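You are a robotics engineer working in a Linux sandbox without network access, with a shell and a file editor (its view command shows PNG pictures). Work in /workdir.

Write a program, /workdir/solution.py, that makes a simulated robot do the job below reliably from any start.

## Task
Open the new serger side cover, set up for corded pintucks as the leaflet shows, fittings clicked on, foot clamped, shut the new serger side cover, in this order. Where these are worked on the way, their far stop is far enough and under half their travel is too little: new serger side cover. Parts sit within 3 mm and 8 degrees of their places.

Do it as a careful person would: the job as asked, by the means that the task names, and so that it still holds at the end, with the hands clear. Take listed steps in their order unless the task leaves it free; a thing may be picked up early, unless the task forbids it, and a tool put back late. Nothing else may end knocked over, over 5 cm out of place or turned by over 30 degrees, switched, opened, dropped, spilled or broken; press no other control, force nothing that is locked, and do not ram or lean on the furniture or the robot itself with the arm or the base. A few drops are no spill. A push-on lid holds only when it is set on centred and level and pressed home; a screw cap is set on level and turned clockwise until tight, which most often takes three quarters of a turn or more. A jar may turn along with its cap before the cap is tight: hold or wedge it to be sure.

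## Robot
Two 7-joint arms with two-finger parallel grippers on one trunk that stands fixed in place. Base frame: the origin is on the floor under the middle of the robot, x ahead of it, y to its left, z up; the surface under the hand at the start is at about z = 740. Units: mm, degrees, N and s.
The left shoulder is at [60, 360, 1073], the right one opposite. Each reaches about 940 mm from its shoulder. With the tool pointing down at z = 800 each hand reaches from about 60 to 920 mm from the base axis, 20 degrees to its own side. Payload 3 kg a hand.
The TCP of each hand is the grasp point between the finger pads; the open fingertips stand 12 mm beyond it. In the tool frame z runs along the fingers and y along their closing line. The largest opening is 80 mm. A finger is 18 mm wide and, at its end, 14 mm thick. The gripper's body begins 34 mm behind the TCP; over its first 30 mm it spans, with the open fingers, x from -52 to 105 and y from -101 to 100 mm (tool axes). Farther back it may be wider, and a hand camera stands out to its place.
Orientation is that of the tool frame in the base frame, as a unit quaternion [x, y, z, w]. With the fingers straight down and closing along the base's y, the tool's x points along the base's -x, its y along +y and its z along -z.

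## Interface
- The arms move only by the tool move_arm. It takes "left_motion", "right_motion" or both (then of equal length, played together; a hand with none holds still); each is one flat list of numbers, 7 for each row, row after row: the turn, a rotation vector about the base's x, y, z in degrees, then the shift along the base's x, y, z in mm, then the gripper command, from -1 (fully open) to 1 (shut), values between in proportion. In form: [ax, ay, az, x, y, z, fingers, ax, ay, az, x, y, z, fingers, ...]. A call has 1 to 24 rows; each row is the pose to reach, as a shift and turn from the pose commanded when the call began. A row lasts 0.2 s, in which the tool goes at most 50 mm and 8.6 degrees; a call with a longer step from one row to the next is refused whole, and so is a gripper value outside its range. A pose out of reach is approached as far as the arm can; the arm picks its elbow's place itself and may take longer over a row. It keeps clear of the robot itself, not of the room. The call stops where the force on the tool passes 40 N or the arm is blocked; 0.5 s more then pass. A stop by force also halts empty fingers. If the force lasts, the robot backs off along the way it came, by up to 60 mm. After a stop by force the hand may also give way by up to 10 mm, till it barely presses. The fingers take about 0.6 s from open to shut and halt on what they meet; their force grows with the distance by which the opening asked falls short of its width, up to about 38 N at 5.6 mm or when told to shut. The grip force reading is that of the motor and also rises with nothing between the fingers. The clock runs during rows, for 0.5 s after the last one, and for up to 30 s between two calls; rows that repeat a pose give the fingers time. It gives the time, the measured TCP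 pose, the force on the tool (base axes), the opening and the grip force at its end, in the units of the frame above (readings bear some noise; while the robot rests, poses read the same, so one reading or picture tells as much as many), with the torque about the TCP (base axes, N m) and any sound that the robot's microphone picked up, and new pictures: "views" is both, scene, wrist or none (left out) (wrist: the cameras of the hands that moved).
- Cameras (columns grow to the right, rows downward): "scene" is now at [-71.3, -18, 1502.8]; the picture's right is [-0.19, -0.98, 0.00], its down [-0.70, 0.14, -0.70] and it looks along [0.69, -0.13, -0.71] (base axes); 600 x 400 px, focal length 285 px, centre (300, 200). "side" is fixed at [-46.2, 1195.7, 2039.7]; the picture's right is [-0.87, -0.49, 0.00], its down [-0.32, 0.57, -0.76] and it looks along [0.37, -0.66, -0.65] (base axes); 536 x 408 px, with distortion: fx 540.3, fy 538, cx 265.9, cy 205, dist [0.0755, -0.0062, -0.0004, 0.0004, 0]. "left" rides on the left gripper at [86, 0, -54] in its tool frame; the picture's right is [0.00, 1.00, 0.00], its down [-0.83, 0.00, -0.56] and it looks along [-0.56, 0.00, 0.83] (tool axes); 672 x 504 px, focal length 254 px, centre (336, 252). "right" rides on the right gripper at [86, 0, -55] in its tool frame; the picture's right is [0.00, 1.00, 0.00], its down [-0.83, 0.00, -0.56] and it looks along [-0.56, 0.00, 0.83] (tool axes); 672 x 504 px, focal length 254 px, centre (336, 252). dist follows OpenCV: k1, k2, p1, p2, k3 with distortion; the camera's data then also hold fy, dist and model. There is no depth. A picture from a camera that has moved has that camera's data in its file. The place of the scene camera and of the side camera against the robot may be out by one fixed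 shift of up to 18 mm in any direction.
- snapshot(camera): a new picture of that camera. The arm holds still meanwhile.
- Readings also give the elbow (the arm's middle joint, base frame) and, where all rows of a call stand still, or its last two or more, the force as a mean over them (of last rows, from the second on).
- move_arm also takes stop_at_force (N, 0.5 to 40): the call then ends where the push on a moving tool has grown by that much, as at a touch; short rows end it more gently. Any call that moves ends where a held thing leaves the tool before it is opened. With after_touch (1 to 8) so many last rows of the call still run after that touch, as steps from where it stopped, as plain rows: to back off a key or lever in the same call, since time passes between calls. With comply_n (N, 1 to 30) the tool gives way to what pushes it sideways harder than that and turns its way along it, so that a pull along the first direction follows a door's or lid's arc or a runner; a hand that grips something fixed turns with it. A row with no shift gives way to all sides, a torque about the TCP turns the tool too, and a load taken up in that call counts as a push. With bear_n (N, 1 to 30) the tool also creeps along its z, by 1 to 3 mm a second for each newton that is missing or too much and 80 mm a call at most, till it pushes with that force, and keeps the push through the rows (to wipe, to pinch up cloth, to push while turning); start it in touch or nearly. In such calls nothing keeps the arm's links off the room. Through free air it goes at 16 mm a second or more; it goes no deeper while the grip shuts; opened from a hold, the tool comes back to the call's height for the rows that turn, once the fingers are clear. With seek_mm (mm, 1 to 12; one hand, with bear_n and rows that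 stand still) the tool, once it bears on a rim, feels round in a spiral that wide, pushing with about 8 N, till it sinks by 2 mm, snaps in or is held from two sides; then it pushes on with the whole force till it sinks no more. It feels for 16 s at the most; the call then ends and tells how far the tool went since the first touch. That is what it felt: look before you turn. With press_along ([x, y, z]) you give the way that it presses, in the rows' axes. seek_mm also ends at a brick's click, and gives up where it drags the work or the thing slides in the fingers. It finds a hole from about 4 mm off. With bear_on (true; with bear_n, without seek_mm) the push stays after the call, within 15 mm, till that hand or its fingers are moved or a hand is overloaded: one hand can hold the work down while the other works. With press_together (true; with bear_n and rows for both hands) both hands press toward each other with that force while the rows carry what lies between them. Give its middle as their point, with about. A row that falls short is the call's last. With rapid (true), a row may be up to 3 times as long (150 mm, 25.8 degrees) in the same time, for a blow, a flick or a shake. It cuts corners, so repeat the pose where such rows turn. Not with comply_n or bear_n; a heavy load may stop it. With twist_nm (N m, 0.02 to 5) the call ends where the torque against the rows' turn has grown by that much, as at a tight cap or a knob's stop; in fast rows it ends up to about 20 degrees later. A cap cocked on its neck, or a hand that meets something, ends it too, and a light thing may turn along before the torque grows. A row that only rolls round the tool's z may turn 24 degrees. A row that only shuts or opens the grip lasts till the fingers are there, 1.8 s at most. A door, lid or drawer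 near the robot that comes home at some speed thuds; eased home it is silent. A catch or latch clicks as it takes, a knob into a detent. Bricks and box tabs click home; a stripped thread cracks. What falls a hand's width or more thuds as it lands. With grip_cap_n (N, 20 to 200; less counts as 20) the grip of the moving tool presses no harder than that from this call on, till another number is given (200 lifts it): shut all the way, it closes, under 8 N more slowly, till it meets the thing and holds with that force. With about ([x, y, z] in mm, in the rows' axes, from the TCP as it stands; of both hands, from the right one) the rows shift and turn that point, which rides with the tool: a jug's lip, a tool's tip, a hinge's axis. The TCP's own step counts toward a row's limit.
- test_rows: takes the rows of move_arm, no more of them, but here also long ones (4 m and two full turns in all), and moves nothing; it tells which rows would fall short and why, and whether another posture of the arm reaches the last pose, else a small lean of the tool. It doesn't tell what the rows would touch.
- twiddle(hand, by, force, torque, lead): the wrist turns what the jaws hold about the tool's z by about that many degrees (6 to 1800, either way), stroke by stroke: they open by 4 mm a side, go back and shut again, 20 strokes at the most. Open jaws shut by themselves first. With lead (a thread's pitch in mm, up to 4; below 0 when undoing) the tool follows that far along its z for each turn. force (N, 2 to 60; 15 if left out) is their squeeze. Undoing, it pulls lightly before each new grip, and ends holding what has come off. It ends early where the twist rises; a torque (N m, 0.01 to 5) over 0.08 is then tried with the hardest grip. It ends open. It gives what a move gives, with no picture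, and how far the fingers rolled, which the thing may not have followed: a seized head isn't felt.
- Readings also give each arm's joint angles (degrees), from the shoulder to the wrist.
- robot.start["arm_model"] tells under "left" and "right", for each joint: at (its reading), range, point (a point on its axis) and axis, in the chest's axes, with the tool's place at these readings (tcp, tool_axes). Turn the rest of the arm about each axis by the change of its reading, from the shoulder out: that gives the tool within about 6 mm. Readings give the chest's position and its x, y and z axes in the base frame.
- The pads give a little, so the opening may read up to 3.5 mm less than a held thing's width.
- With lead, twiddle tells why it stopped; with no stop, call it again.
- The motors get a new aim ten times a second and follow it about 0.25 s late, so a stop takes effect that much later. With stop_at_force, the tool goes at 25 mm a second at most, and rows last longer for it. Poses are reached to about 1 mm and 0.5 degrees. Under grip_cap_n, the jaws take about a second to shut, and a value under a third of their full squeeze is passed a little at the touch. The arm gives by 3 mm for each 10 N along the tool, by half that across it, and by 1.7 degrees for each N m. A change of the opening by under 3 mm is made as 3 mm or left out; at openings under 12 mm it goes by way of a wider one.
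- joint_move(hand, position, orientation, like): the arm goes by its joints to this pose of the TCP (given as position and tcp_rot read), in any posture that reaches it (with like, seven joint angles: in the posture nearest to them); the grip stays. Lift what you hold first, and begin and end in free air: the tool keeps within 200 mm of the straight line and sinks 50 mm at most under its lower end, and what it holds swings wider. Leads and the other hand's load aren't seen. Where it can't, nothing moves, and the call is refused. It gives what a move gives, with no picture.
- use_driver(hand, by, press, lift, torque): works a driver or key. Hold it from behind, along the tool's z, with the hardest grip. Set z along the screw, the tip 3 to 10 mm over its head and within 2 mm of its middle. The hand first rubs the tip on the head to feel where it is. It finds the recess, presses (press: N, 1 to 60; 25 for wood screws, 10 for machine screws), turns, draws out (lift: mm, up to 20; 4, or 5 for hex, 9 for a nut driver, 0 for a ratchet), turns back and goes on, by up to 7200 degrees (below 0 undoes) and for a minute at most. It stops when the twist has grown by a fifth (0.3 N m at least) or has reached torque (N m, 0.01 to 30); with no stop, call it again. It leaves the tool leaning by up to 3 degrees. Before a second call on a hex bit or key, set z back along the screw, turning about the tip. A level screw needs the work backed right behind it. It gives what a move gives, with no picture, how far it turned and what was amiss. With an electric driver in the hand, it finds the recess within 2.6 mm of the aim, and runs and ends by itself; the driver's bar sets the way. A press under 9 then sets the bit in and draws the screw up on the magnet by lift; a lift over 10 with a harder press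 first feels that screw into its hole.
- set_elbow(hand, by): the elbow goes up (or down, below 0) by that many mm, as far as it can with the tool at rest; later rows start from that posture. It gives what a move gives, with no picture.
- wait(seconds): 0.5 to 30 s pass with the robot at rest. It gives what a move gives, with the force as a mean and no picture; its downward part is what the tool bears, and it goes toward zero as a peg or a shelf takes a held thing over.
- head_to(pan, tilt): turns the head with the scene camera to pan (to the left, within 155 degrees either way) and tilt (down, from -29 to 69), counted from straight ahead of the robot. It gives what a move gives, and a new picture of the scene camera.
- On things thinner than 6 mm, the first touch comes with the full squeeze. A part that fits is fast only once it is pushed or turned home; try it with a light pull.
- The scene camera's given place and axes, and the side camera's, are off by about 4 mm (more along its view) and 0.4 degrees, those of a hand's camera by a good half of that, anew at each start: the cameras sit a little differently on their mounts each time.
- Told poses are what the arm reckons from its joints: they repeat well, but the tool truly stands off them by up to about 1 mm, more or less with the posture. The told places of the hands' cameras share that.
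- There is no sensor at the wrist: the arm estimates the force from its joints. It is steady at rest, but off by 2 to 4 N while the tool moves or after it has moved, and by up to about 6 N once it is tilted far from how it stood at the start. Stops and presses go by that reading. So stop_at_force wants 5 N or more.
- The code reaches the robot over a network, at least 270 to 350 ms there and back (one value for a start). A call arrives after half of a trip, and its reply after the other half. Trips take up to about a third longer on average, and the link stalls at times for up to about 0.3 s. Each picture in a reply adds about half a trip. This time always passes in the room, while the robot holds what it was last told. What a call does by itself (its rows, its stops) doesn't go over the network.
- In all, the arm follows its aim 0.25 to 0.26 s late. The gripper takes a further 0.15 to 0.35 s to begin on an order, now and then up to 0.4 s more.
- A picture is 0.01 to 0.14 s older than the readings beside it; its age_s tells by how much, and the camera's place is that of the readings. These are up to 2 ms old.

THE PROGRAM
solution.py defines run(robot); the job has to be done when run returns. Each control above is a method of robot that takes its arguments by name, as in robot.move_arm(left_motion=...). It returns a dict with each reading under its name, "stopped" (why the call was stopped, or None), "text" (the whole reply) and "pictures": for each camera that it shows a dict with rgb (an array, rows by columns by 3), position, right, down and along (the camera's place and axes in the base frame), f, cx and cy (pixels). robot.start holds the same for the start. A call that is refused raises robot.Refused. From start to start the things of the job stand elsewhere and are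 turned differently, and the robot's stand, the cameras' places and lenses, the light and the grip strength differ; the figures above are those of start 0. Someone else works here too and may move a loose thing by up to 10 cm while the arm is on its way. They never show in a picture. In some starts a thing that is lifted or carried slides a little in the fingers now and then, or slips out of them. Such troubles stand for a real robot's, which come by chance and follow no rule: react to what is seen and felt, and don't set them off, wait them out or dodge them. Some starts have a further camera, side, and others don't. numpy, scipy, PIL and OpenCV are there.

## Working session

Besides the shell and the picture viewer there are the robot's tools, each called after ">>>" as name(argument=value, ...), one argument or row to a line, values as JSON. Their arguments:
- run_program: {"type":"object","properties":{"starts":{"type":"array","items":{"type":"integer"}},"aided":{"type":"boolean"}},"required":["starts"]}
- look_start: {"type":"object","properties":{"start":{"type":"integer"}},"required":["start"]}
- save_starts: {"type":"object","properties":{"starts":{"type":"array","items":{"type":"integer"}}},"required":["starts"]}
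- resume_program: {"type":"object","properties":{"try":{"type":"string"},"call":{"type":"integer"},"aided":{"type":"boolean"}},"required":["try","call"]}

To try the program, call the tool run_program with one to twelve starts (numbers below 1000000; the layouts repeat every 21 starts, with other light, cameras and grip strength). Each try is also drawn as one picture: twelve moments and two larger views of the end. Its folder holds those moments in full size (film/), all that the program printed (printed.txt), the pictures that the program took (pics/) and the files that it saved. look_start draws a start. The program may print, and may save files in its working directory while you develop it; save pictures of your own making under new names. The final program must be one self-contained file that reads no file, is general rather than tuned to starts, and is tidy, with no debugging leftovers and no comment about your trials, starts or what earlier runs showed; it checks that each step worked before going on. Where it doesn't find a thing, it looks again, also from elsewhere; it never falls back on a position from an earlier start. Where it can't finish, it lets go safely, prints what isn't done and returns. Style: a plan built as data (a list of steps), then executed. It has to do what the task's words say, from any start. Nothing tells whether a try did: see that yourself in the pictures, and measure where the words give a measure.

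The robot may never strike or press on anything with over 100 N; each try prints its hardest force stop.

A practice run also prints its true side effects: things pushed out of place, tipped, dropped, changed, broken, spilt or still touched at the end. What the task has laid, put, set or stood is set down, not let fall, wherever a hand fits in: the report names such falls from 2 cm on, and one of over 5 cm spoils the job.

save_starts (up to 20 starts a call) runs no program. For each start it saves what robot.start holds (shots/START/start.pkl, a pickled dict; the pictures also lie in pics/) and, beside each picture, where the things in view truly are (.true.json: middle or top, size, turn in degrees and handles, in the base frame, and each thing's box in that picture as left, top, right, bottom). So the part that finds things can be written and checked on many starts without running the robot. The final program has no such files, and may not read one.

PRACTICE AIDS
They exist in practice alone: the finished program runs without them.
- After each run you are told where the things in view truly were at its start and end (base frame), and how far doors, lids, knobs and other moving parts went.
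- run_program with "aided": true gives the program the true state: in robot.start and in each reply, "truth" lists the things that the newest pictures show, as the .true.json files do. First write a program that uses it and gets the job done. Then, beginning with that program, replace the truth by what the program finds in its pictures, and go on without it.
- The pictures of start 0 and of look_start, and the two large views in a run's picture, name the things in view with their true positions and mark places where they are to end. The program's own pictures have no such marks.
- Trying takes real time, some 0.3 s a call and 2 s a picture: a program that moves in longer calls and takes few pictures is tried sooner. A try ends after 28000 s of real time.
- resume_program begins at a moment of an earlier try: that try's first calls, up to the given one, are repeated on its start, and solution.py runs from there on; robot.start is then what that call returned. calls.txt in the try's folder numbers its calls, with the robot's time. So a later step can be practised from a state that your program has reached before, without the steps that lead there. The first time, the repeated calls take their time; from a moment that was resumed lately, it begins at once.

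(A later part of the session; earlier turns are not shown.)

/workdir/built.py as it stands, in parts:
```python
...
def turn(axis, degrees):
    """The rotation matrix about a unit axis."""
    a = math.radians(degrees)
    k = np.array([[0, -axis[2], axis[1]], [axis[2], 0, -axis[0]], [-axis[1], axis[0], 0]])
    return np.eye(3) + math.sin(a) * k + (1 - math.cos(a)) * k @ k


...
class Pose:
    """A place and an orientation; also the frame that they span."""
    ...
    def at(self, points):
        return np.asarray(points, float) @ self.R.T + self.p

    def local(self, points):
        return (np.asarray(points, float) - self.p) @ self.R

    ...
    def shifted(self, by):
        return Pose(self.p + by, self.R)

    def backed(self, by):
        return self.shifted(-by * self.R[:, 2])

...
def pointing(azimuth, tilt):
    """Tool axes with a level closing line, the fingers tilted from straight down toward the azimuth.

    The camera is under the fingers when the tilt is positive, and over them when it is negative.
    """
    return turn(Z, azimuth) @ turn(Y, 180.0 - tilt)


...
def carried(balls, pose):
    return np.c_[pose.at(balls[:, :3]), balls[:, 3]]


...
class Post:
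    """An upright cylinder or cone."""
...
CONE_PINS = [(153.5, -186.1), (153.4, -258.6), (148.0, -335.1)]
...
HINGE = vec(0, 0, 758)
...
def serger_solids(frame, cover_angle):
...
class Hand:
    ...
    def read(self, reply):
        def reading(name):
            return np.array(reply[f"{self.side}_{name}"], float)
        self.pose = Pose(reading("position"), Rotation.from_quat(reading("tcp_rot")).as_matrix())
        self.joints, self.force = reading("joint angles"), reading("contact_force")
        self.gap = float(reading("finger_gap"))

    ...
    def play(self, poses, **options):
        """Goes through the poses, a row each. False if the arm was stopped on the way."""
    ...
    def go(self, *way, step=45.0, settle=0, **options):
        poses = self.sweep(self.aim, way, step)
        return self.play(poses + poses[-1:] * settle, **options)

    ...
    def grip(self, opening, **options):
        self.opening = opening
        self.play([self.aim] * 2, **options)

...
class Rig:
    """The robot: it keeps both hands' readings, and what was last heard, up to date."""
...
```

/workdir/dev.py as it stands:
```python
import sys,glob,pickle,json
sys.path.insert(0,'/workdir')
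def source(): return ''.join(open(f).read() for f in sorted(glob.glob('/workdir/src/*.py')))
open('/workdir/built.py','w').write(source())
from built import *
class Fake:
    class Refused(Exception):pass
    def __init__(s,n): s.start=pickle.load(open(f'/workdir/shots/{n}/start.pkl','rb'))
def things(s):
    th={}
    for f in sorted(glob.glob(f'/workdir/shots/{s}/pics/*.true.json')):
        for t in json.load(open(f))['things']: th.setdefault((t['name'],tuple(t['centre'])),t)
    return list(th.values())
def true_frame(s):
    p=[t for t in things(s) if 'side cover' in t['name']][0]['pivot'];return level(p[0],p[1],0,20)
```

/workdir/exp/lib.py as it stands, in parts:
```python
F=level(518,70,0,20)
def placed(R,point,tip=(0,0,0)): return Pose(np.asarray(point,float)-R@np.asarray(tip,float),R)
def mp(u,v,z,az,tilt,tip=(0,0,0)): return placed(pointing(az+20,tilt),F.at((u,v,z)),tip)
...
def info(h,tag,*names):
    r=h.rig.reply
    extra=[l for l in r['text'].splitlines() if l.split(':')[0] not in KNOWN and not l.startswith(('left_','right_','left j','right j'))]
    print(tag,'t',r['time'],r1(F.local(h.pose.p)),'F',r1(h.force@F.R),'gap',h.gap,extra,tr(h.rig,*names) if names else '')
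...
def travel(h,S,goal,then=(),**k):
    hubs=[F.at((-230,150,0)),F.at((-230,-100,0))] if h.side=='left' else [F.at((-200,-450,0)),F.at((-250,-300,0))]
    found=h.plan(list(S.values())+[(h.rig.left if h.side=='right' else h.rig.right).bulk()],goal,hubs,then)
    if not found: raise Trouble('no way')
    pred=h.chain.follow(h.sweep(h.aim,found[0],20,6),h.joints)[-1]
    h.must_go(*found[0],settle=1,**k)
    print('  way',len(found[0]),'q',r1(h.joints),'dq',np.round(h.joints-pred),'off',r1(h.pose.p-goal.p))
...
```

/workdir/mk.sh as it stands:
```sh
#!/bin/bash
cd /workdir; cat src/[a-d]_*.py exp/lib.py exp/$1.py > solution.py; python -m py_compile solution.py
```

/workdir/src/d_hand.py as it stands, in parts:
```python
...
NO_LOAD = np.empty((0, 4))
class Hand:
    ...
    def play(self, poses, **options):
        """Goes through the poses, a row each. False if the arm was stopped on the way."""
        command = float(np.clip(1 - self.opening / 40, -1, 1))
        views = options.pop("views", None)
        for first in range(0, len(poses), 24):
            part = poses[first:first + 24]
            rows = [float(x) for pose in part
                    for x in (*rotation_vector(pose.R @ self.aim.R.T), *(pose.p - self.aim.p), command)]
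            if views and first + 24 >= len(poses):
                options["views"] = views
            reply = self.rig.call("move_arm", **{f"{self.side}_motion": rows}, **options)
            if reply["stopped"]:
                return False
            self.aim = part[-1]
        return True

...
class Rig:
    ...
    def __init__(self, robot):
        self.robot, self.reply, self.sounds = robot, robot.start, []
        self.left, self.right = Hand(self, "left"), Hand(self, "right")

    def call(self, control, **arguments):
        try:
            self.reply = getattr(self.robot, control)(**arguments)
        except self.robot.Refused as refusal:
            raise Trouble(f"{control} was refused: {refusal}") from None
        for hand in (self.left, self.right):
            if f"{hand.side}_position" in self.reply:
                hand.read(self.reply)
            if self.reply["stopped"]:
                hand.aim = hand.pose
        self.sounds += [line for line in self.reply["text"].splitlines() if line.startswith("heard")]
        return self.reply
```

>>> resume_program(
  try="012_start0",
  call=92,
  aided=true,
)

```text
start 0: the program ran to its end; ended at 248 s after 15 calls; force stops 0; side effects: none; picture: runs/018_start0/film.png
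truly, at the start (base frame, mm): new serger side cover middle [479.0, 31.0, 809.0], turned to -0.0 degrees (shut 0.0, open 55.0); corded tuck foot middle [593.0, 250.0, 764.0], turned -81.0 degrees; cone holder middle [605.0, -250.0, 762.0], turned -110.0 degrees; serger cone middle [760.0, -444.0, 796.0], turned -95.0 degrees; cone holder middle [587.0, -406.0, 762.0], turned -95.0 degrees; serger cone middle [675.0, -543.0, 796.0], turned -88.0 degrees; cone holder middle [547.0, -521.0, 762.0], turned -95.0 degrees; serger cone middle [663.0, -399.0, 796.0], turned -106.0 degrees; cord reel middle [394.0, -301.0, 758.0], turned -106.0 degrees; pintuck guide middle [605.0, 200.0, 763.0], turned -81.0 degrees; reel cap middle [512.0, -310.0, 746.0], turned -103.0 degrees; thread bar middle [830.0, -279.0, 840.0], turned -177.0 degrees; new serger stitch length dial middle [622.0, -233.0, 962.0], turned to 90.0 degrees (shut 0.0, open 180.0); new serger hem selector middle [571.0, -182.0, 964.0], slid to -0.0 (shut 0.0, open 14.0); new serger presser foot lever middle [491.0, 98.0, 912.0], turned to 0.0 degrees (shut 0.0, open 50.0); new serger speed slider middle [526.0, -50.0, 959.0], slid to 0.0 (shut 0.0, open 20.0)
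truly, at the end (base frame, mm): new serger side cover middle [461.0, 79.0, 806.0], turned to 55.0 degrees (shut 0.0, open 55.0); corded tuck foot middle [514.0, -7.0, 859.0], turned -71.0 degrees; cone holder middle [605.0, -250.0, 762.0], turned -110.0 degrees; serger cone middle [760.0, -444.0, 796.0], turned -95.0 degrees; cone holder middle [587.0, -406.0, 762.0], turned -95.0 degrees; serger cone middle [675.0, -543.0, 796.0], turned -88.0 degrees; cone holder middle [547.0, -521.0, 762.0], turned -95.0 degrees; serger cone middle [663.0, -399.0, 796.0], turned -106.0 degrees; cord reel middle [394.0, -301.0, 758.0], turned -106.0 degrees; pintuck guide middle [470.0, -18.0, 857.0], turned -69.0 degrees; reel cap middle [512.0, -310.0, 746.0], turned -103.0 degrees; thread bar middle [830.0, -279.0, 840.0], turned -177.0 degrees; new serger needle bar middle [515.0, -6.0, 891.0], slid to -0.0 (shut 0.0, open 14.0); new serger feed dog middle [514.0, -6.0, 850.0], slid to 0.0 (shut 0.0, open 5.0); new serger presser bar middle [550.0, 7.0, 892.0], slid to 6.5 (shut 0.0, open 7.0); new serger looper cover middle [482.0, -58.0, 810.0], turned to -0.0 degrees (shut 0.0, open 80.0)
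truly, parts that move: new serger side cover turns from 0 (shut) to 55 (open) degrees: -0 at the start, -0 to 55 on the way, 55 at the end; new serger stitch length dial turns from 0 (shut) to 180 (open) degrees: 90 at the start, 90 to 90 on the way, 90 at the end; new serger hem selector slides from 0 (shut) to 14 (open) mm: -0 at the start, -0 to -0 on the way, -0 at the end; new serger presser foot lever turns from 0 (shut) to 50 (open) degrees: 0 at the start, 0 to 50 on the way, 50 at the end; new serger speed slider slides from 0 (shut) to 20 (open) mm: 0 at the start, 0 to 0 on the way, 0 at the end; new serger needle bar slides from 0 (shut) to 14 (open) mm: -0 at the start, -0 to -0 on the way, -0 at the end; new serger presser bar slides from 0 (shut) to 7 (open) mm: 6.5 at the start, 6.5 to 6.5 on the way, 6.5 at the end; new serger looper cover turns from 0 (shut) to 80 (open) degrees: -0 at the start, -0 to -0 on the way, -0 at the end
touch t 219.8 [-9.9, 260.5, 761.2] F [0.8, -1.7, 1.1] gap 14.1 ["stopped in row 8 (left hand): the force on the tool changed by as much as was asked; the commanded pose now lies on the row's line, as far along as the tool got"] [('tuck guide', [-8.3, 263.7, 747.0], -90.0, 0)]
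corner 6.378730620882266
grip t 223.2 [-10.1, 259.7, 761.7] F [0.1, -2.2, 2.7] gap 9.5 [] [('tuck guide', [-9.6, 263.1, 748.0], -90.0, 1)]
lift t 225.4 [-9.6, 259.8, 801.2] F [0.9, -1.2, -1.2] gap 9.5 [] [('tuck guide', [-8.3, 263.7, 787.0], -90.0, 1)]
  way 3 q [-53.2, -72.1, 100.6, 126.7, 66.4, 46.3, 31.3] dq [ 0. -2. -1. -0.  2.  2. -1.] off [0.1, -0.3, -0.6]
over pocket t 231.9 [-74.4, -71.0, 894.6] F [0.9, 0.3, -0.7] gap 9.5 [] [('tuck guide', [-74.3, -66.6, 880.0], -70.0, 1)]
near t 233.9 [-74.2, -71.1, 878.2] F [1.2, -0.4, 0.1] gap 9.5 [] [('tuck guide', [-74.6, -67.6, 864.0], -70.0, 1)]
down 5 t 236.0 [-74.3, -71.2, 875.1] F [1.0, -0.8, 0.1] gap 9.5 [] [('tuck guide', [-74.6, -67.6, 861.0], -70.0, 1)]
down 3 t 237.7 [-74.3, -70.9, 872.8] F [0.1, 0.4, 0.4] gap 9.5 [] [('tuck guide', [-74.3, -66.6, 859.0], -70.0, 1)]
down 1 t 239.3 [-74.4, -70.8, 871.5] F [1.0, -0.7, 1.9] gap 9.5 [] [('tuck guide', [-74.3, -66.6, 857.0], -70.0, 1)]
down -1 t 241.1 [-74.5, -70.9, 871.3] F [1.0, 0.1, 7.5] gap 9.5 [] [('tuck guide', [-74.3, -66.6, 857.0], -70.0, 1)]
down -3 t 242.7 [-74.4, -70.9, 871.2] F [0.7, 0.9, 12.2] gap 9.5 [] [('tuck guide', [-74.3, -66.6, 857.0], -70.0, 1)]
open t 245.2 [-74.6, -70.8, 871.5] F [1.2, -1.0, -0.5] gap 16.3 [] [('tuck guide', [-75.2, -66.3, 857.0], -69.0, 0)]
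up t 247.2 [-74.7, -70.7, 891.3] F [1.6, -1.1, -1.2] gap 16.3 [] [('tuck guide', [-75.2, -66.3, 857.0], -69.0, 0)]
```

```bash
cd /workdir && tail -n 2 runs/018_start0/calls.txt; cat > exp/e13.py <<'E'


def run(robot):
    rig=Rig(robot);L=rig.left;R=rig.right
    S=serger_solids(F,55)
    LOW=(9,0,12)
    L.opening=16
    L.grip(0)
    p=mp(-74.2,-70.7,864.5,0,28,LOW)
    L.go(p.shifted(4*Z),step=5,settle=1)
    L.go(p.shifted(-4*Z),step=1,stop_at_force=5,views='wrist');info(L,'touch','guide')
    print(F.local(L.pose.at(LOW)))
    for k in range(8):
        ok=L.go(L.aim.shifted(-2*Z),step=1,settle=1,views='wrist');info(L,f'down {k}','guide')
        if not ok or rig.sounds:break
    L.go(p.shifted(25*Z),step=8,settle=1,views='wrist');info(L,'up','guide')
    def tab(a,out=0):
        cover=F@Pose(HINGE,turn(X,-a))
        return placed(pointing(109.9,-(80-a/5)),cover.at((-29.5,5.5+out,83)),(7,0,8))
    L.opening=56
    travel(L,S,tab(55).backed(40),views='wrist');info(L,'before tab','side cover')
    L.go(tab(55),step=5,stop_at_force=8,settle=2,views='wrist');info(L,'at tab','side cover')
    L.grip(0);info(L,'grip')
    for a0,a1 in ((55,30),(30,10),(10,4),(4,2),(2,0),(0,-2),(-2,-4),(-4,-6)):
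        ok=L.play([tab(a) for a in np.linspace(a0,a1,int(abs(a1-a0)/2)+2)[1:]]+[tab(a1)],stop_at_force=25,views='both');info(L,f'push {a1}','side cover')
        if not ok or len(rig.sounds)>1:break
    L.grip(56);L.go(L.aim.backed(40),settle=2,views='both');info(L,'off','side cover')
E
./mk.sh e13
```

```text
106 245.2 s move_arm
107 247.2 s move_arm
```

>>> resume_program(
  try="018_start0",
  call=107,
  aided=true,
)

```text
start 0: the program ran to its end; ended at 294 s after 18 calls; force stops 0; side effects: none; picture: runs/019_start0/film.png
truly, at the start (base frame, mm): new serger side cover middle [479.0, 31.0, 809.0], turned to -0.0 degrees (shut 0.0, open 55.0); corded tuck foot middle [593.0, 250.0, 764.0], turned -81.0 degrees; cone holder middle [605.0, -250.0, 762.0], turned -110.0 degrees; serger cone middle [760.0, -444.0, 796.0], turned -95.0 degrees; cone holder middle [587.0, -406.0, 762.0], turned -95.0 degrees; serger cone middle [675.0, -543.0, 796.0], turned -88.0 degrees; cone holder middle [547.0, -521.0, 762.0], turned -95.0 degrees; serger cone middle [663.0, -399.0, 796.0], turned -106.0 degrees; cord reel middle [394.0, -301.0, 758.0], turned -106.0 degrees; pintuck guide middle [605.0, 200.0, 763.0], turned -81.0 degrees; reel cap middle [512.0, -310.0, 746.0], turned -103.0 degrees; thread bar middle [830.0, -279.0, 840.0], turned -177.0 degrees; new serger stitch length dial middle [622.0, -233.0, 962.0], turned to 90.0 degrees (shut 0.0, open 180.0); new serger hem selector middle [571.0, -182.0, 964.0], slid to -0.0 (shut 0.0, open 14.0); new serger presser foot lever middle [491.0, 98.0, 912.0], turned to 0.0 degrees (shut 0.0, open 50.0); new serger speed slider middle [526.0, -50.0, 959.0], slid to 0.0 (shut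 0.0, open 20.0)
truly, at the end (base frame, mm): new serger side cover middle [479.0, 31.0, 809.0], turned to 0.0 degrees (shut 0.0, open 55.0); corded tuck foot middle [514.0, -7.0, 859.0], turned -71.0 degrees; cone holder middle [605.0, -250.0, 762.0], turned -110.0 degrees; serger cone middle [760.0, -444.0, 796.0], turned -95.0 degrees; cone holder middle [587.0, -406.0, 762.0], turned -95.0 degrees; serger cone middle [675.0, -543.0, 796.0], turned -88.0 degrees; cone holder middle [547.0, -521.0, 762.0], turned -95.0 degrees; serger cone middle [663.0, -399.0, 796.0], turned -106.0 degrees; cord reel middle [394.0, -301.0, 758.0], turned -106.0 degrees; pintuck guide middle [470.0, -18.0, 856.0], turned -70.0 degrees; reel cap middle [512.0, -310.0, 746.0], turned -103.0 degrees; thread bar middle [830.0, -279.0, 840.0], turned -177.0 degrees; new serger presser foot lever middle [496.0, 100.0, 900.0], turned to 50.0 degrees (shut 0.0, open 50.0); new serger feed dog middle [514.0, -6.0, 850.0], slid to 0.0 (shut 0.0, open 5.0); new serger needle bar middle [515.0, -6.0, 891.0], slid to -0.0 (shut 0.0, open 14.0); new serger presser bar middle [550.0, 7.0, 892.0], slid to 6.5 (shut 0.0, open 7.0)
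truly, parts that move: new serger side cover turns from 0 (shut) to 55 (open) degrees: -0 at the start, -0 to 55 on the way, 0 at the end; new serger stitch length dial turns from 0 (shut) to 180 (open) degrees: 90 at the start, 90 to 90 on the way, 90 at the end; new serger hem selector slides from 0 (shut) to 14 (open) mm: -0 at the start, -0 to -0 on the way, -0 at the end; new serger presser foot lever turns from 0 (shut) to 50 (open) degrees: 0 at the start, 0 to 50 on the way, 50 at the end; new serger speed slider slides from 0 (shut) to 20 (open) mm: 0 at the start, 0 to 0 on the way, 0 at the end; new serger needle bar slides from 0 (shut) to 14 (open) mm: -0 at the start, -0 to -0 on the way, -0 at the end; new serger presser bar slides from 0 (shut) to 7 (open) mm: 6.5 at the start, 6.5 to 6.5 on the way, 6.5 at the end; new serger looper cover turns from 0 (shut) to 80 (open) degrees: -0 at the start, -0 to -0 on the way, -0 at the end
touch t 252.9 [-71.5, -71.2, 879.8] F [1.4, -1.1, 0.6] gap 0.0 ["stopped in row 7 (left hand): the force on the tool changed by as much as was asked; the commanded pose now lies on the row's line, as far along as the tool got"] [('tuck guide', [-74.3, -66.6, 857.0], -70.0, 0)]
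[-73.8031568  -71.25346904 864.98107513]
down 0 t 254.6 [-71.5, -71.3, 879.6] F [1.4, -0.5, 4.3] gap 0.0 [] [('tuck guide', [-74.3, -66.6, 857.0], -70.0, 0)]
down 1 t 256.3 [-71.4, -71.4, 879.4] F [1.1, 0.3, 8.9] gap 0.0 [] [('tuck guide', [-74.3, -66.6, 857.0], -70.0, 1)]
down 2 t 258.0 [-71.1, -71.4, 879.2] F [1.1, 0.8, 13.2] gap 0.0 [] [('tuck guide', [-74.3, -66.6, 857.0], -70.0, 2)]
down 3 t 259.6 [-70.9, -71.5, 878.2] F [0.2, 2.1, 14.0] gap 0.0 ['heard: snap'] [('tuck guide', [-74.3, -66.6, 856.0], -70.0, 3)]
up t 261.9 [-71.7, -70.1, 904.0] F [1.5, -1.0, -1.4] gap 0.0 [] [('tuck guide', [-75.2, -66.3, 856.0], -70.0, 0)]
  way 3 q [-105.8, -43.4, 121.4, 154.3, 130.7, 96.2, 23.8] dq [ 1. -1. -1.  0.  1.  1.  1.] off [-0.1, -0.4, 0.1]
before tab t 273.4 [-29.7, 118.2, 811.9] F [0.7, -0.2, 1.8] gap 55.9 [] [('side cover', [-50.5, 28.0, 806.0], 55.0, None)]
at tab t 276.5 [-29.5, 81.4, 797.2] F [0.5, -0.8, 1.8] gap 55.9 [] [('side cover', [-50.5, 28.0, 806.0], 55.0, None)]
grip t 278.9 [-30.1, 81.4, 797.2] F [-2.3, 0.4, 2.2] gap 39.9 [] 
push 30 t 282.5 [-30.1, 57.0, 822.3] F [-1.6, 3.3, -0.2] gap 39.9 [] [('side cover', [-50.1, 5.5, 813.0], 30.6, None)]
push 10 t 286.2 [-30.1, 29.2, 834.0] F [-2.4, 1.1, 1.1] gap 39.9 [] [('side cover', [-50.1, -14.8, 812.0], 9.7, None)]
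push 4 t 288.4 [-30.1, 21.0, 835.3] F [-1.8, 1.9, 2.1] gap 39.9 [] [('side cover', [-49.9, -20.1, 810.0], 3.8, None)]
push 2 t 290.3 [-30.1, 15.5, 836.2] F [-0.3, -4.0, -0.1] gap 39.9 ['heard: click'] [('side cover', [-50.0, -23.3, 809.0], 0.2, None)]
off t 293.7 [-29.7, 57.0, 842.5] F [0.4, -0.9, 2.2] gap 55.9 [] [('side cover', [-50.0, -23.3, 809.0], 0.0, None)]
```

```bash
cd /workdir; for r in 008 009 010 011 012; do echo == $r; cut -c1-330 runs/${r}_start0/printed.txt | head -34; done
```

```text
== 008
  way 1 q [23.7, -6.8, 4.1, 139.8, 16.7, 38.9, -59.4] dq [-2. -2. -0.  0. -3.  2.  6.] off [4.0, -17.2, 14.4]
  way 1 q [-52.1, -56.1, 109.3, 135.4, 11.1, 18.7, 79.1] dq [ 0. -0.  0. -0.  0.  0. -0.] off [-0.2, -0.5, 0.6]
touch t 108.2 [-80.1, -70.7, 869.9] F [1.2, 0.2, 0.5] gap 29.6 ["stopped in row 7 (left hand): the force on the tool changed by as much as was asked; the commanded pose now lies on the row's line, as far along as the tool got"] [(' tuck foot', [-60.8, -70.5, 859.0], -70.0, 0)]
z 1.486587134128672
grip t 111.2 [-79.7, -69.9, 871.0] F [1.4, 0.3, 0.0] gap 18.2 [] [(' tuck foot', [-60.8, -70.5, 859.0], -71.0, 0)]
push -50 t 114.9 [-68.8, -70.5, 871.1] F [0.9, -1.0, -0.1] gap 18.2 [] 
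[(' tuck foot', [-50.3, -71.1, 859.0], -71.0, 0)]
push -42 t 118.4 [-60.8, -70.2, 871.1] F [0.9, 0.4, 0.2] gap 18.2 [] 
[(' tuck foot', [-41.5, -70.0, 859.0], -71.0, 0)]
push -36 t 121.5 [-55.0, -70.2, 871.3] F [1.2, -0.4, 0.0] gap 18.2 [] 
[(' tuck foot', [-36.4, -70.8, 859.0], -71.0, 0)]
push -33 t 124.1 [-51.8, -70.4, 871.1] F [2.2, -0.6, -0.9] gap 18.2 [] 
[(' tuck foot', [-33.3, -70.9, 859.0], -71.0, 0)]
push -31 t 126.3 [-50.1, -70.0, 871.2] F [2.2, 0.0, -0.8] gap 18.2 [] 
[(' tuck foot', [-31.0, -70.6, 859.0], -71.0, 0)]
push -29 t 128.5 [-47.7, -70.1, 871.2] F [1.3, 0.1, -1.0] gap 18.2 [] 
[(' tuck foot', [-28.8, -70.4, 859.0], -71.0, 0)]
push -27 t 130.8 [-45.7, -70.2, 871.0] F [1.5, -0.2, -0.3] gap 18.2 [] 
[(' tuck foot', [-26.6, -70.1, 859.0], -71.0, 0)]
push -25 t 132.9 [-44.1, -70.2, 871.3] F [1.7, -0.4, -0.2] gap 18.2 [] 
[(' tuck foot', [-25.7, -70.5, 859.0], -71.0, 0)]
taken
== 009
off t 138.7 [-73.0, -70.8, 885.8] F [2.8, 0.5, -1.4] gap 28.1 [] [(' tuck foot', [-28.8, -70.4, 859.0], -71.0, 0)]
[(' tuck foot', [-28.8, -70.4, 859.0], -71.0, 0)]
Traceback (most recent call last):
  File "solution.py", line 496, in run
    travel(L,S,knob(0,12).shifted(30*V),views='wrist');info(L,'before','lever','tuck foot')
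    ~~~~~~^^^^^^^^^^^^^^^^^^^^^^^^^^^^^^^^^^^^^^^^^^^^
  File "solution.py", line 475, in travel
    h.must_go(*found[0],settle=1,**k)
    ~~~~~~~~~^^^^^^^^^^^^^^^^^^^^^^^^
  File "solution.py", line 387, in must_go
    raise Trouble(f"the {self.side} hand was stopped: {self.rig.reply['stopped']}")
<run_path>.Trouble: the left hand was stopped: stopped in row 3 (right hand): the force on the tool passed its limit at 61 N (the readings are from after the stop) (hand on the other arm); the commanded pose is now the measured one
== 010
off t 138.4 [-73.1, -70.4, 885.7] F [2.0, -1.0, -1.1] gap 28.1 [] [(' tuck foot', [-28.8, -70.4, 859.0], -71.0, 0)]
[(' tuck foot', [-28.8, -70.4, 859.0], -71.0, 0)]
  way 3 q [-30.8, 1.4, 42.9, 155.6, 114.8, 65.6, 21.3] dq [ 2. -0. -2. -0. -0. -0.  0.] off [0.8, -0.2, -0.1]
before t 150.1 [-32.0, 76.6, 943.2] F [0.9, -0.0, 1.6] gap 0.0 [] [(' tuck foot', [-28.8, -70.4, 859.0], -71.0, 0), ('foot lever', [-15.8, 35.5, 912.0], 0.0, None)]
over t 152.3 [-32.3, 46.6, 937.3] F [0.8, -0.5, 1.2] gap 0.0 [] [(' tuck foot', [-28.8, -70.4, 859.0], -71.0, 0), ('foot lever', [-15.8, 35.5, 912.0], 0.0, None)]
Traceback (most recent call last):
  File "solution.py", line 516, in run
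    travel(R,S,look(R,(-150,-190,940),(-30,-70,860),(0,0,1)),views='wrist')
    ~~~~~~^^^^^^^^^^^^^^^^^^^^^^^^^^^^^^^^^^^^^^^^^^^^^^^^^^^^^^^^^^^^^^^^^
  File "solution.py", line 492, in travel
    h.must_go(*found[0],settle=1,**k)
    ~~~~~~~~~^^^^^^^^^^^^^^^^^^^^^^^^
  File "solution.py", line 404, in must_go
    raise Trouble(f"the {self.side} hand was stopped: {self.rig.reply['stopped']}")
<run_path>.Trouble: the right hand was stopped: stopped in row 6 (right hand): the force on the tool passed its limit at 78 N (the readings are from after the stop); the commanded pose is now the measured one
== 011
off t 138.4 [-73.1, -70.4, 885.7] F [2.0, -1.0, -1.1] gap 28.1 [] [(' tuck foot', [-28.8, -70.4, 859.0], -71.0, 0)]
[(' tuck foot', [-28.8, -70.4, 859.0], -71.0, 0)]
  way 3 q [-30.5, 1.1, 42.6, 155.9, 115.2, 65.6, 20.9] dq [ 2. -0. -2.  0.  0. -0.  0.] off [0.1, 0.6, -0.1]
before t 150.2 [-32.4, 77.6, 943.2] F [1.0, -0.5, 2.4] gap 0.0 [] [(' tuck foot', [-28.8, -70.4, 859.0], -71.0, 0), ('foot lever', [-15.8, 35.5, 912.0], 0.0, None)]
over t 152.4 [-31.9, 46.6, 936.9] F [0.6, -0.4, 1.2] gap 0.0 [] [(' tuck foot', [-28.8, -70.4, 859.0], -71.0, 0), ('foot lever', [-15.8, 35.5, 912.0], 0.0, None)]
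  way 3 q [54.3, 5.6, -5.3, 137.6, 117.7, -5.7, -109.7] dq [ 3.  0. -3.  0.  0.  0. -0.] off [0.0, 0.0, -0.0]
lever 0 t 158.8 [-32.1, 46.8, 931.0] F [-0.0, -0.6, 2.4] gap 0.0 [] [('foot lever', [-15.8, 35.5, 912.0], 0.0, None)]
[(' tuck foot', [-28.8, -70.4, 859.0], -71.0, 0)]
lever 10 t 161.2 [-32.5, 46.7, 928.0] F [-1.4, -0.0, 5.4] gap 0.0 [] [('foot lever', [-15.8, 35.5, 910.0], 5.0, None)]
[(' tuck foot', [-28.8, -70.4, 859.0], -71.0, 0)]
lever 20 t 163.5 [-31.0, 46.4, 923.5] F [-0.4, -1.0, 1.4] gap 0.0 [] [('foot lever', [-13.6, 35.8, 904.0], 32.2, None)]
[(' tuck foot', [-28.8, -70.4, 859.0], -71.0, 0)]
lever 30 t 166.0 [-29.5, 46.8, 920.1] F [0.5, -0.9, 1.5] gap 0.0 [] [('foot lever', [-12.6, 35.5, 903.0], 33.7, None)]
[(' tuck foot', [-28.8, -70.4, 859.0], -71.0, 0)]
lever 40 t 168.4 [-26.9, 47.0, 916.4] F [0.2, 0.3, 2.0] gap 0.0 ['heard: click'] [('foot lever', [-10.4, 35.7, 900.0], 49.4, None)]
[(' tuck foot', [-28.8, -70.4, 859.0], -71.0, 0)]
lever 50 t 170.8 [-25.7, 47.5, 914.8] F [-4.1, 1.0, 5.7] gap 0.0 [] [('foot lever', [-10.4, 35.7, 900.0], 50.0, None)]
[(' tuck foot', [-28.8, -70.4, 859.0], -71.0, 0)]
lever 60 t 173.2 [-24.7, 47.6, 913.7] F [-10.1, 3.2, 11.8] gap 0.0 [] [('foot lever', [-10.4, 35.7, 900.0], 50.0, None)]
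[(' tuck foot', [-28.8, -70.4, 859.0], -71.0, 0)]
off t 176.2 [-20.5, 87.2, 919.6] F [0.7, -0.9, 1.8] gap 0.0 [] [('foot lever', [-10.4, 35.7, 900.0], 50.0, None)]
[(' tuck foot', [-28.8, -70.4, 859.0], -71.0, 0)]
== 012
  way 3 q [-56.6, -55.3, 110.7, 134.5, 7.6, 16.4, 80.9] dq [ 0. -0. -0. -0.  0.  0.  0.] off [-0.9, -0.5, -0.6]
at t 190.2 [-47.3, -70.4, 870.6] F [1.6, -0.6, 0.1] gap 30.0 [] [(' tuck foot', [-28.8, -70.4, 859.0], -71.0, 0)]
grip t 191.9 [-47.6, -70.5, 870.6] F [1.5, -0.5, -0.1] gap 18.2 [] [(' tuck foot', [-28.8, -70.4, 859.0], -72.0, 0)]
pull -30 t 193.7 [-47.6, -70.5, 870.6] F [4.9, -0.6, -0.1] gap 18.2 [] [(' tuck foot', [-28.8, -70.4, 859.0], -71.0, 0)]
pull -31 t 195.6 [-49.6, -70.2, 870.5] F [4.1, -1.7, 0.3] gap 18.2 [] [(' tuck foot', [-30.1, -71.0, 859.0], -71.0, 0)]
pull -32 t 197.3 [-49.6, -70.3, 870.5] F [5.9, -1.2, 0.6] gap 18.2 [] [(' tuck foot', [-30.1, -71.0, 859.0], -71.0, 0)]
pull -33 t 199.2 [-49.7, -70.1, 870.5] F [8.6, -3.1, 0.2] gap 18.2 [] [(' tuck foot', [-30.1, -71.0, 859.0], -71.0, 0)]
off t 205.6 [-73.2, -70.1, 885.4] F [1.8, 0.3, -0.4] gap 28.1 [] [(' tuck foot', [-30.1, -71.0, 859.0], -71.0, 0)]
  way 3 q [-79.0, -45.0, 114.2, 157.3, 136.2, 27.8, -85.5] dq [ 8. -9. -3.  2. -5.  7. 13.] off [-0.0, -0.6, -0.6]
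over t 213.2 [-7.5, 259.1, 800.2] F [1.8, -0.1, 0.6] gap 25.1 [] [('tuck guide', [-8.3, 263.7, 747.0], -90.0, 0)]
at guide t 216.2 [-7.2, 259.6, 760.5] F [-0.1, -1.7, 1.1] gap 25.1 [] [('tuck guide', [-8.3, 263.7, 747.0], -90.0, 0)]
grip t 218.1 [-7.6, 259.5, 761.6] F [-0.5, -1.2, 4.6] gap 9.5 [] [('tuck guide', [-9.2, 264.1, 748.0], -90.0, 0)]
lift t 220.4 [-8.0, 259.3, 800.2] F [1.3, -1.5, -1.3] gap 9.5 [] [('tuck guide', [-9.2, 264.1, 786.0], -90.0, 0)]
  way 3 q [-53.7, -74.0, 100.2, 125.6, 67.9, 47.6, 30.7] dq [ 0. -2. -1. -0.  2.  2. -1.] off [-0.3, 0.2, -0.2]
over pocket t 227.3 [-71.4, -75.7, 894.6] F [2.2, -1.0, -0.6] gap 8.7 [] [('tuck guide', [-73.8, -71.1, 879.0], -69.0, 26)]
near t 229.4 [-71.2, -76.8, 882.0] F [0.6, -0.1, 8.0] gap 8.7 [] [('tuck guide', [-74.1, -72.0, 867.0], -70.0, 26)]
down 5 t 231.4 [-70.8, -76.5, 880.8] F [-0.3, 2.3, 15.0] gap 8.7 [] [('tuck guide', [-73.2, -72.3, 866.0], -70.0, 20)]
down 3 t 233.1 [-70.7, -77.0, 879.8] F [1.1, 0.6, 17.5] gap 8.7 [] [('tuck guide', [-73.2, -72.3, 865.0], -70.0, 15)]
down 1 t 234.7 [-72.0, -76.2, 878.7] F [-1.1, 2.9, 18.9] gap 9.1 [] [('tuck guide', [-74.1, -72.0, 864.0], -71.0, 11)]
down -1 t 236.4 [-71.6, -76.6, 878.4] F [-1.4, 1.6, 22.8] gap 9.1 [] [('tuck guide', [-74.4, -72.9, 863.0], -71.0, 10)]
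down -3 t 238.0 [-71.3, -76.6, 878.2] F [-1.8, 2.5, 27.4] gap 9.1 [] [('tuck guide', [-74.4, -72.9, 863.0], -71.0, 9)]
down -5 t 239.7 [-71.2, -76.4, 877.8] F [-1.7, 5.7, 32.1] gap 9.1 [] [('tuck guide', [-74.4, -72.9, 863.0], -71.0, 8)]
```

View /workdir/runs/019_start0/film.png

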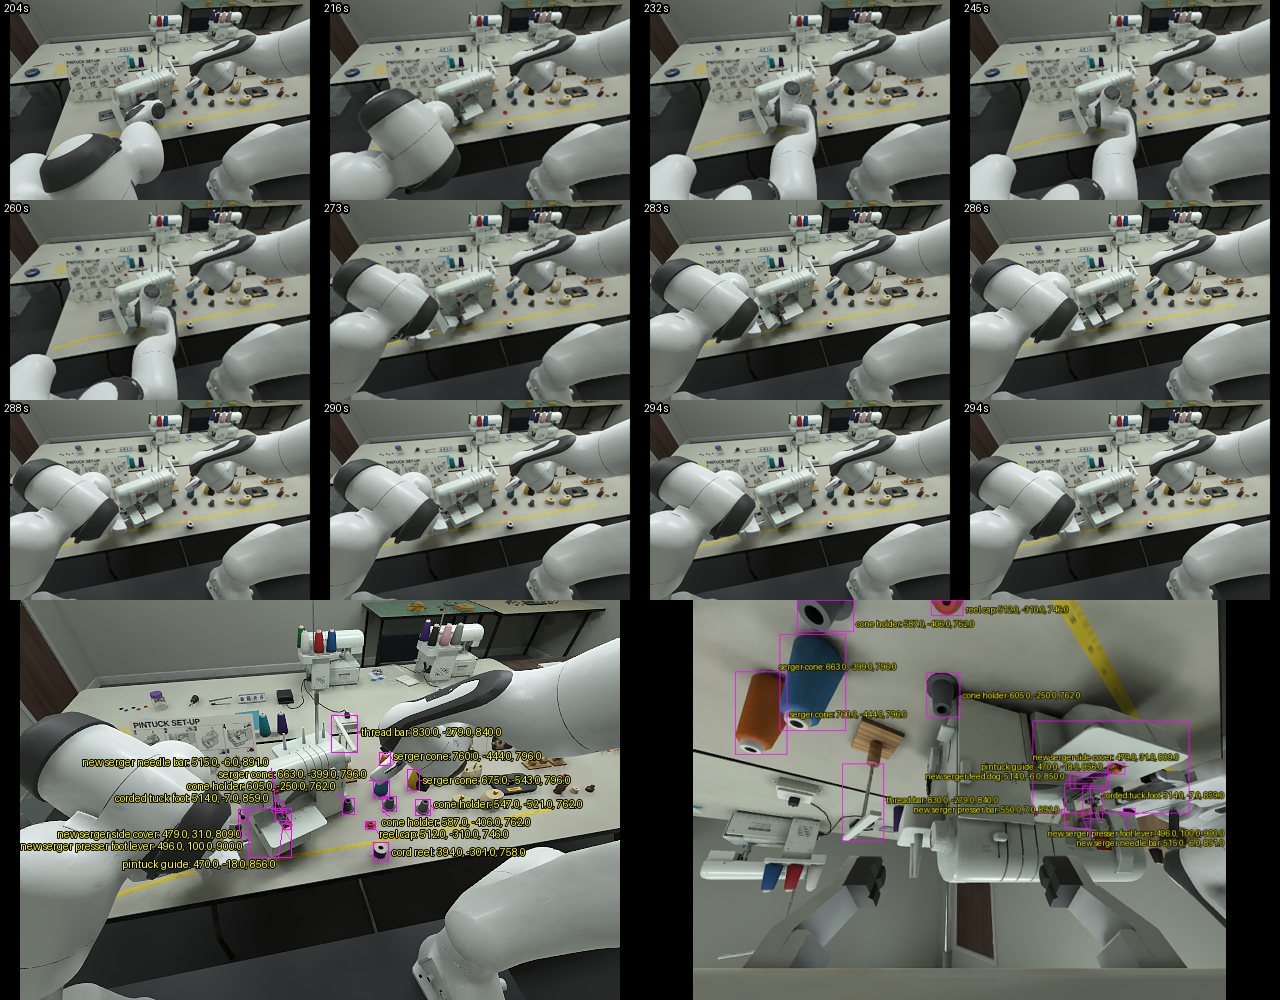

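```bash
cd /workdir && tail -n 19 runs/019_start0/calls.txt | head -12; time python t_place.py 0; cat > exp/e14.py <<'E'


def press(h,tag,p,names,n=10,lim=38):
    for k in range(n):
        before=len(h.rig.sounds)
        ok=h.go(h.aim.shifted(-2.5*Z),step=1.3,settle=1);info(h,f' {tag} push {k}')
        if not ok or len(h.rig.sounds)>before or h.force[2]>lim:break
def move(R,S,name,xy,h,open_,t,a1,pin,zseat,a2,hover,lim=38):
    g=Pose((*xy,740+h),pointing(a1,t))
    R.opening=open_
    travel(R,S,g.shifted(60*Z),views='wrist')
    R.go(g,step=10,stop_at_force=8,settle=2);R.grip(0,views='wrist');info(R,'grip '+name)
    R.go(g.shifted(130*Z),step=20,settle=1)
    p=Pose(F.at((*pin,zseat+h)),pointing(a2,t))
    hi=p.shifted((1240-p.p[2])*Z)
    R.go(Pose((*xy,1240),g.R),hi,p.shifted(hover*Z),settle=2,step=30,views='wrist');info(R,'over '+name)
    R.go(p.shifted(-4*Z),step=4,stop_at_force=6,views='wrist');info(R,'touch '+name)
    print('base z',R.pose.p[2]-h)
    press(R,name,p,(),lim=lim)
    print('base z',R.pose.p[2]-h)
    R.go(R.pose,settle=1)
    R.grip(open_);R.go(p.shifted(hover*Z),step=15,settle=1,views='wrist');info(R,'up '+name,name)
    R.go(hi,step=30)
def run(robot):
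    rig=Rig(robot);L=rig.left;R=rig.right
    S=serger_solids(F,55)
    L.opening=0
    travel(L,S,mp(-60,250,1150,-20,0))
    S['c']=Post((663,-399,740),112,28,15)
    move(R,S,'holder',(587,-406),37,40,0,0,CONE_PINS[2],950,110,70)
    S.pop('c')
    move(R,S,'serger cone',(663,-399),93,50,0,0,CONE_PINS[2],953,110,70,20)
E
./mk.sh e14
```

```text
107 247.2 s move_arm
108 249.1 s move_arm
109 250.5 s move_arm
110 252.9 s move_arm
111 254.6 s move_arm
112 256.3 s move_arm
113 258.0 s move_arm
114 259.6 s move_arm
115 261.9 s move_arm
116 269.4 s move_arm
117 273.4 s move_arm
118 276.5 s move_arm
== layout 0 [518.  70.   0.]
holder 0 right -40:(100,3) -30:(95,9) -20:(85,15) -10:(50,27) 0:(55,24) 10:(-120,27) 20:(-95,18) 30:(-85,9) 40:(-80,2)
holder 0 left -80:(85,3) -70:(80,11) -60:(65,21) -50:(65,26) -40:(65,26) -30:(65,26) -20:(65,19) -10:(-130,17) 10:(-115,27) 20:(-115,26) 30:(-115,26) 40:(-115,26) 50:(-115,26) 60:(-115,27) 70:(-110,20) 80:(-100,11)
holder 1 right -30:(90,5) -20:(80,17) -10:(85,17) 0:(-105,6) 10:(-95,17) 20:(-100,19) 30:(-90,12) 40:(-85,5)
holder 1 left -50:(80,5) -40:(85,1) -30:(90,5) -20:(115,4) 20:(-65,4) 30:(-90,12) 40:(-95,9) 50:(-100,2)
holder 2 right -80:(-70,23) -70:(-70,20) -60:(-65,25) -50:(-65,22) -40:(-60,24) -30:(-60,18) -20:(-60,18) -10:(-60,15) 0:(-90,8) 10:(140,16) 20:(135,26) 30:(125,26) 40:(120,25) 50:(115,22) 60:(115,25) 70:(110,20) 80:(110,23)
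cone 0 right -80:(145,13) -70:(130,26) -60:(110,36) -50:(135,40) -40:(135,40) -30:(120,40) -20:(120,40) -10:(-130,40) 0:(-150,40) 10:(-105,40) 20:(-80,40) 30:(-80,40) 40:(-60,40) 50:(-60,40) 60:(-70,35) 70:(-45,20)
cone 0 left -80:(65,40) -70:(65,40) -60:(65,40) -50:(65,40) -40:(70,40) -30:(120,40) -20:(130,40) -10:(135,40) 10:(-80,40) 20:(-105,40) 30:(-110,40) 40:(-110,40) 50:(-115,40) 60:(-110,40) 70:(-90,37) 80:(-80,24)
cone 1 right -70:(-65,3) -60:(-65,1) -20:(100,4) -10:(75,19) 0:(75,16) 10:(-90,17) 20:(-90,11) 30:(-85,7) 40:(-55,5)
cone 1 left 30:(-60,4) 40:(-90,9)
cone 2 right -80:(-70,39) -70:(-70,38) -60:(-70,38) -50:(-70,38) -40:(-75,35) -30:(-80,34) -20:(-80,35) -10:(-75,33) 0:(-65,27) 10:(105,32) 20:(105,36) 30:(115,40) 40:(115,40) 50:(110,38) 60:(110,38) 70:(110,38) 80:(110,36)
reel 3 right -80:(-65,3) -70:(-85,2) -60:(-85,2) -50:(-85,3) -40:(-80,3) -30:(-85,3) -20:(-85,3) -10:(-35,0) 0:(140,3) 10:(90,2) 20:(95,3) 30:(95,3) 40:(100,3) 50:(95,3) 60:(95,2) 70:(95,2) 80:(115,3)
cap 3 right -80:(-105,1) -70:(-105,0) 70:(110,0) 80:(110,1)
real	0m17.254s
user	0m16.600s
sys	0m0.595s
```

```bash
cd /workdir && python - <<'E'
s=open('exp/e14.py').read()
s=s.replace("37,40,0,0,CONE_PINS[2],950,110,70)","37,40,20,0,CONE_PINS[2],950,125,70)").replace("93,50,0,0,CONE_PINS[2],953,110,70,20)","93,50,20,0,CONE_PINS[2],953,125,70,20)")
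open('exp/e14.py','w').write(s)
E
./mk.sh e14
```

```text
(no output)
```

>>> resume_program(
  try="019_start0",
  call=115,
  aided=true,
)

```text
start 0: the program crashed; ended at 313 s after 22 calls; force stops 0; side effects: none; picture: runs/020_start0/film.png
truly, at the start (base frame, mm): new serger side cover middle [479.0, 31.0, 809.0], turned to -0.0 degrees (shut 0.0, open 55.0); corded tuck foot middle [593.0, 250.0, 764.0], turned -81.0 degrees; cone holder middle [605.0, -250.0, 762.0], turned -110.0 degrees; serger cone middle [760.0, -444.0, 796.0], turned -95.0 degrees; cone holder middle [587.0, -406.0, 762.0], turned -95.0 degrees; serger cone middle [675.0, -543.0, 796.0], turned -88.0 degrees; cone holder middle [547.0, -521.0, 762.0], turned -95.0 degrees; serger cone middle [663.0, -399.0, 796.0], turned -106.0 degrees; cord reel middle [394.0, -301.0, 758.0], turned -106.0 degrees; pintuck guide middle [605.0, 200.0, 763.0], turned -81.0 degrees; reel cap middle [512.0, -310.0, 746.0], turned -103.0 degrees; thread bar middle [830.0, -279.0, 840.0], turned -177.0 degrees; new serger stitch length dial middle [622.0, -233.0, 962.0], turned to 90.0 degrees (shut 0.0, open 180.0); new serger hem selector middle [571.0, -182.0, 964.0], slid to -0.0 (shut 0.0, open 14.0); new serger presser foot lever middle [491.0, 98.0, 912.0], turned to 0.0 degrees (shut 0.0, open 50.0); new serger speed slider middle [526.0, -50.0, 959.0], slid to 0.0 (shut 0.0, open 20.0)
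truly, at the end (base frame, mm): new serger side cover middle [461.0, 79.0, 806.0], turned to 55.0 degrees (shut 0.0, open 55.0); corded tuck foot middle [514.0, -7.0, 859.0], turned -71.0 degrees; cone holder middle [605.0, -250.0, 762.0], turned -110.0 degrees; serger cone middle [760.0, -444.0, 796.0], turned -95.0 degrees; cone holder middle [806.0, -408.0, 759.0], turned 68.0 degrees; serger cone middle [675.0, -543.0, 796.0], turned -88.0 degrees; cone holder middle [547.0, -521.0, 762.0], turned -95.0 degrees; serger cone middle [663.0, -399.0, 796.0], turned -106.0 degrees; cord reel middle [394.0, -301.0, 758.0], turned -106.0 degrees; pintuck guide middle [470.0, -18.0, 856.0], turned -70.0 degrees; reel cap middle [512.0, -310.0, 746.0], turned -103.0 degrees; thread bar middle [830.0, -279.0, 840.0], turned -177.0 degrees; new serger stitch length dial middle [622.0, -233.0, 962.0], turned to 90.0 degrees (shut 0.0, open 180.0); new serger presser foot lever middle [496.0, 100.0, 900.0], turned to 50.0 degrees (shut 0.0, open 50.0); new serger needle bar middle [515.0, -6.0, 891.0], slid to -0.0 (shut 0.0, open 14.0); new serger presser bar middle [550.0, 7.0, 892.0], slid to 6.5 (shut 0.0, open 7.0)
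truly, parts that move: new serger side cover turns from 0 (shut) to 55 (open) degrees: -0 at the start, -0 to 55 on the way, 55 at the end; new serger stitch length dial turns from 0 (shut) to 180 (open) degrees: 90 at the start, 90 to 90 on the way, 90 at the end; new serger hem selector slides from 0 (shut) to 14 (open) mm: -0 at the start, -0 to -0 on the way, -0 at the end; new serger presser foot lever turns from 0 (shut) to 50 (open) degrees: 0 at the start, 0 to 50 on the way, 50 at the end; new serger speed slider slides from 0 (shut) to 20 (open) mm: 0 at the start, 0 to 0 on the way, 0 at the end; new serger needle bar slides from 0 (shut) to 14 (open) mm: -0 at the start, -0 to -0 on the way, -0 at the end; new serger feed dog slides from 0 (shut) to 5 (open) mm: 0 at the start, 0 to 0 on the way, 0 at the end; new serger presser bar slides from 0 (shut) to 7 (open) mm: 6.5 at the start, 6.5 to 6.5 on the way, 6.5 at the end
  way 3 q [-24.4, -50.4, 28.1, 144.9, 21.5, 82.0, -8.6] dq [ 18.   9. -11.   2. -11.  -8.  12.] off [0.2, 0.2, 0.1]
  way 1 q [24.0, 22.2, -20.3, 136.5, 66.6, 5.8, -59.1] dq [-0. -0.  0.  0.  0. -0. -0.] off [-0.4, -0.9, 0.4]
grip holder t 275.6 [-98.7, -471.1, 777.4] F [-0.6, 1.7, 1.3] gap 26.6 [] 
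over holder t 285.6 [110.4, -356.6, 1240.2] F [0.5, 0.8, -0.8] gap 26.6 ['right hand out of reach, approached as far as the arm can: row 2 (row 2: the arm is stretched; short by 7.0 mm and 3.0 degrees)'] 
touch holder t 290.5 [110.1, -356.1, 1166.3] F [-1.4, 1.5, 1.8] gap 26.6 [] 
base z 1129.3
 holder push 0 t 292.1 [110.2, -356.1, 1164.3] F [-1.3, 1.6, 1.4] gap 26.6 [] 
 holder push 1 t 293.6 [110.2, -356.2, 1161.0] F [-1.8, 0.9, 2.3] gap 26.6 [] 
 holder push 2 t 295.2 [110.2, -356.4, 1159.2] F [-0.8, 0.1, 2.3] gap 26.6 [] 
 holder push 3 t 296.7 [110.1, -356.1, 1156.7] F [-0.3, -0.2, 1.4] gap 26.6 [] 
 holder push 4 t 298.2 [110.2, -356.3, 1154.0] F [-1.4, 0.3, 2.7] gap 26.6 [] 
 holder push 5 t 299.7 [110.0, -356.4, 1151.5] F [-0.5, -0.4, 1.5] gap 26.6 [] 
 holder push 6 t 301.1 [110.2, -356.4, 1149.3] F [-0.6, 0.4, 1.5] gap 26.6 [] 
 holder push 7 t 302.6 [110.2, -356.6, 1146.8] F [0.0, 0.3, 2.1] gap 26.6 [] 
 holder push 8 t 304.2 [110.0, -356.7, 1144.0] F [-0.2, 0.8, 1.7] gap 26.6 [] 
 holder push 9 t 305.7 [110.7, -355.9, 1141.4] F [0.1, 0.1, 1.4] gap 26.6 [] 
base z 1104.4
up holder t 311.8 [110.3, -356.0, 1240.3] F [-0.5, -0.1, 0.2] gap 39.5 [] [('one holder', [-27.7, -330.5, 762.0], -110.0, 0), ('one holder', [107.1, -547.7, 759.0], 68.0, 107), ('one holder', [-174.9, -565.3, 762.0], -95.0, 0)]
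Traceback (most recent call last):
  File "solution.py", line 532, in run
    move(R,S,'serger cone',(663,-399),93,50,20,0,CONE_PINS[2],953,125,70,20)
    ~~~~^^^^^^^^^^^^^^^^^^^^^^^^^^^^^^^^^^^^^^^^^^^^^^^^^^^^^^^^^^^^^^^^^^^^
  File "solution.py", line 511, in move
    travel(R,S,g.shifted(60*Z),views='wrist')
    ~~~~~~^^^^^^^^^^^^^^^^^^^^^^^^^^^^^^^^^^^
  File "solution.py", line 492, in travel
    if not found: raise Trouble('no way')
                  ^^^^^^^^^^^^^^^^^^^^^^^
<run_path>.Trouble: no way
```

```bash
cd /workdir && python - <<'E'
s=open('src/d_hand.py').read()
s=s.replace('''            reply = self.rig.call("move_arm", **{f"{self.side}_motion": rows}, **options)
            if reply["stopped"]:
                return False
''','''            self.rig.call("move_arm", **{f"{self.side}_motion": rows}, **options)
            if self.rig.halt:
                return False
''')
s=s.replace("was stopped: {self.rig.reply['stopped']}","was stopped: {self.rig.halt}")
s=s.replace("self.robot, self.reply, self.sounds = robot, robot.start, []","self.robot, self.reply, self.sounds, self.halt = robot, robot.start, [], None")
s=s.replace('''        for hand in (self.left, self.right):
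            if f"{hand.side}_position" in self.reply:
                hand.read(self.reply)
            if self.reply["stopped"]:
                hand.aim = hand.pose
        self.sounds += [line for line in self.reply["text"].splitlines() if line.startswith("heard")]
''','''        lines = self.reply["text"].splitlines()
        self.sounds += [line for line in lines if line.startswith("heard")]
        self.halt = self.reply["stopped"] or next((line for line in lines if "out of reach" in line), None)
        for hand in (self.left, self.right):
            if f"{hand.side}_position" in self.reply:
                hand.read(self.reply)
            if self.halt:
                hand.aim = hand.pose
''')
open('src/d_hand.py','w').write(s)
s=open('exp/e14.py').read()
s=s.replace('''    hi=p.shifted((1240-p.p[2])*Z)
    R.go(Pose((*xy,1240),g.R),hi,p.shifted(hover*Z),settle=2,step=30,views='wrist');info(R,'over '+name)
''','''    R.load=carried(np.array([(0,0,-h+r,r),(0,0,-h/2,r)]),Pose((0,0,0),g.R.T))
    travel(R,S,p.shifted(hover*Z),views='wrist');info(R,'over '+name);R.load=NO_LOAD
''').replace("    R.go(hi,step=30)\n","").replace("hover,lim=38):","hover,lim=38,r=25):")
open('exp/e14.py','w').write(s)
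E
./mk.sh e14
```

```text
(no output)
```

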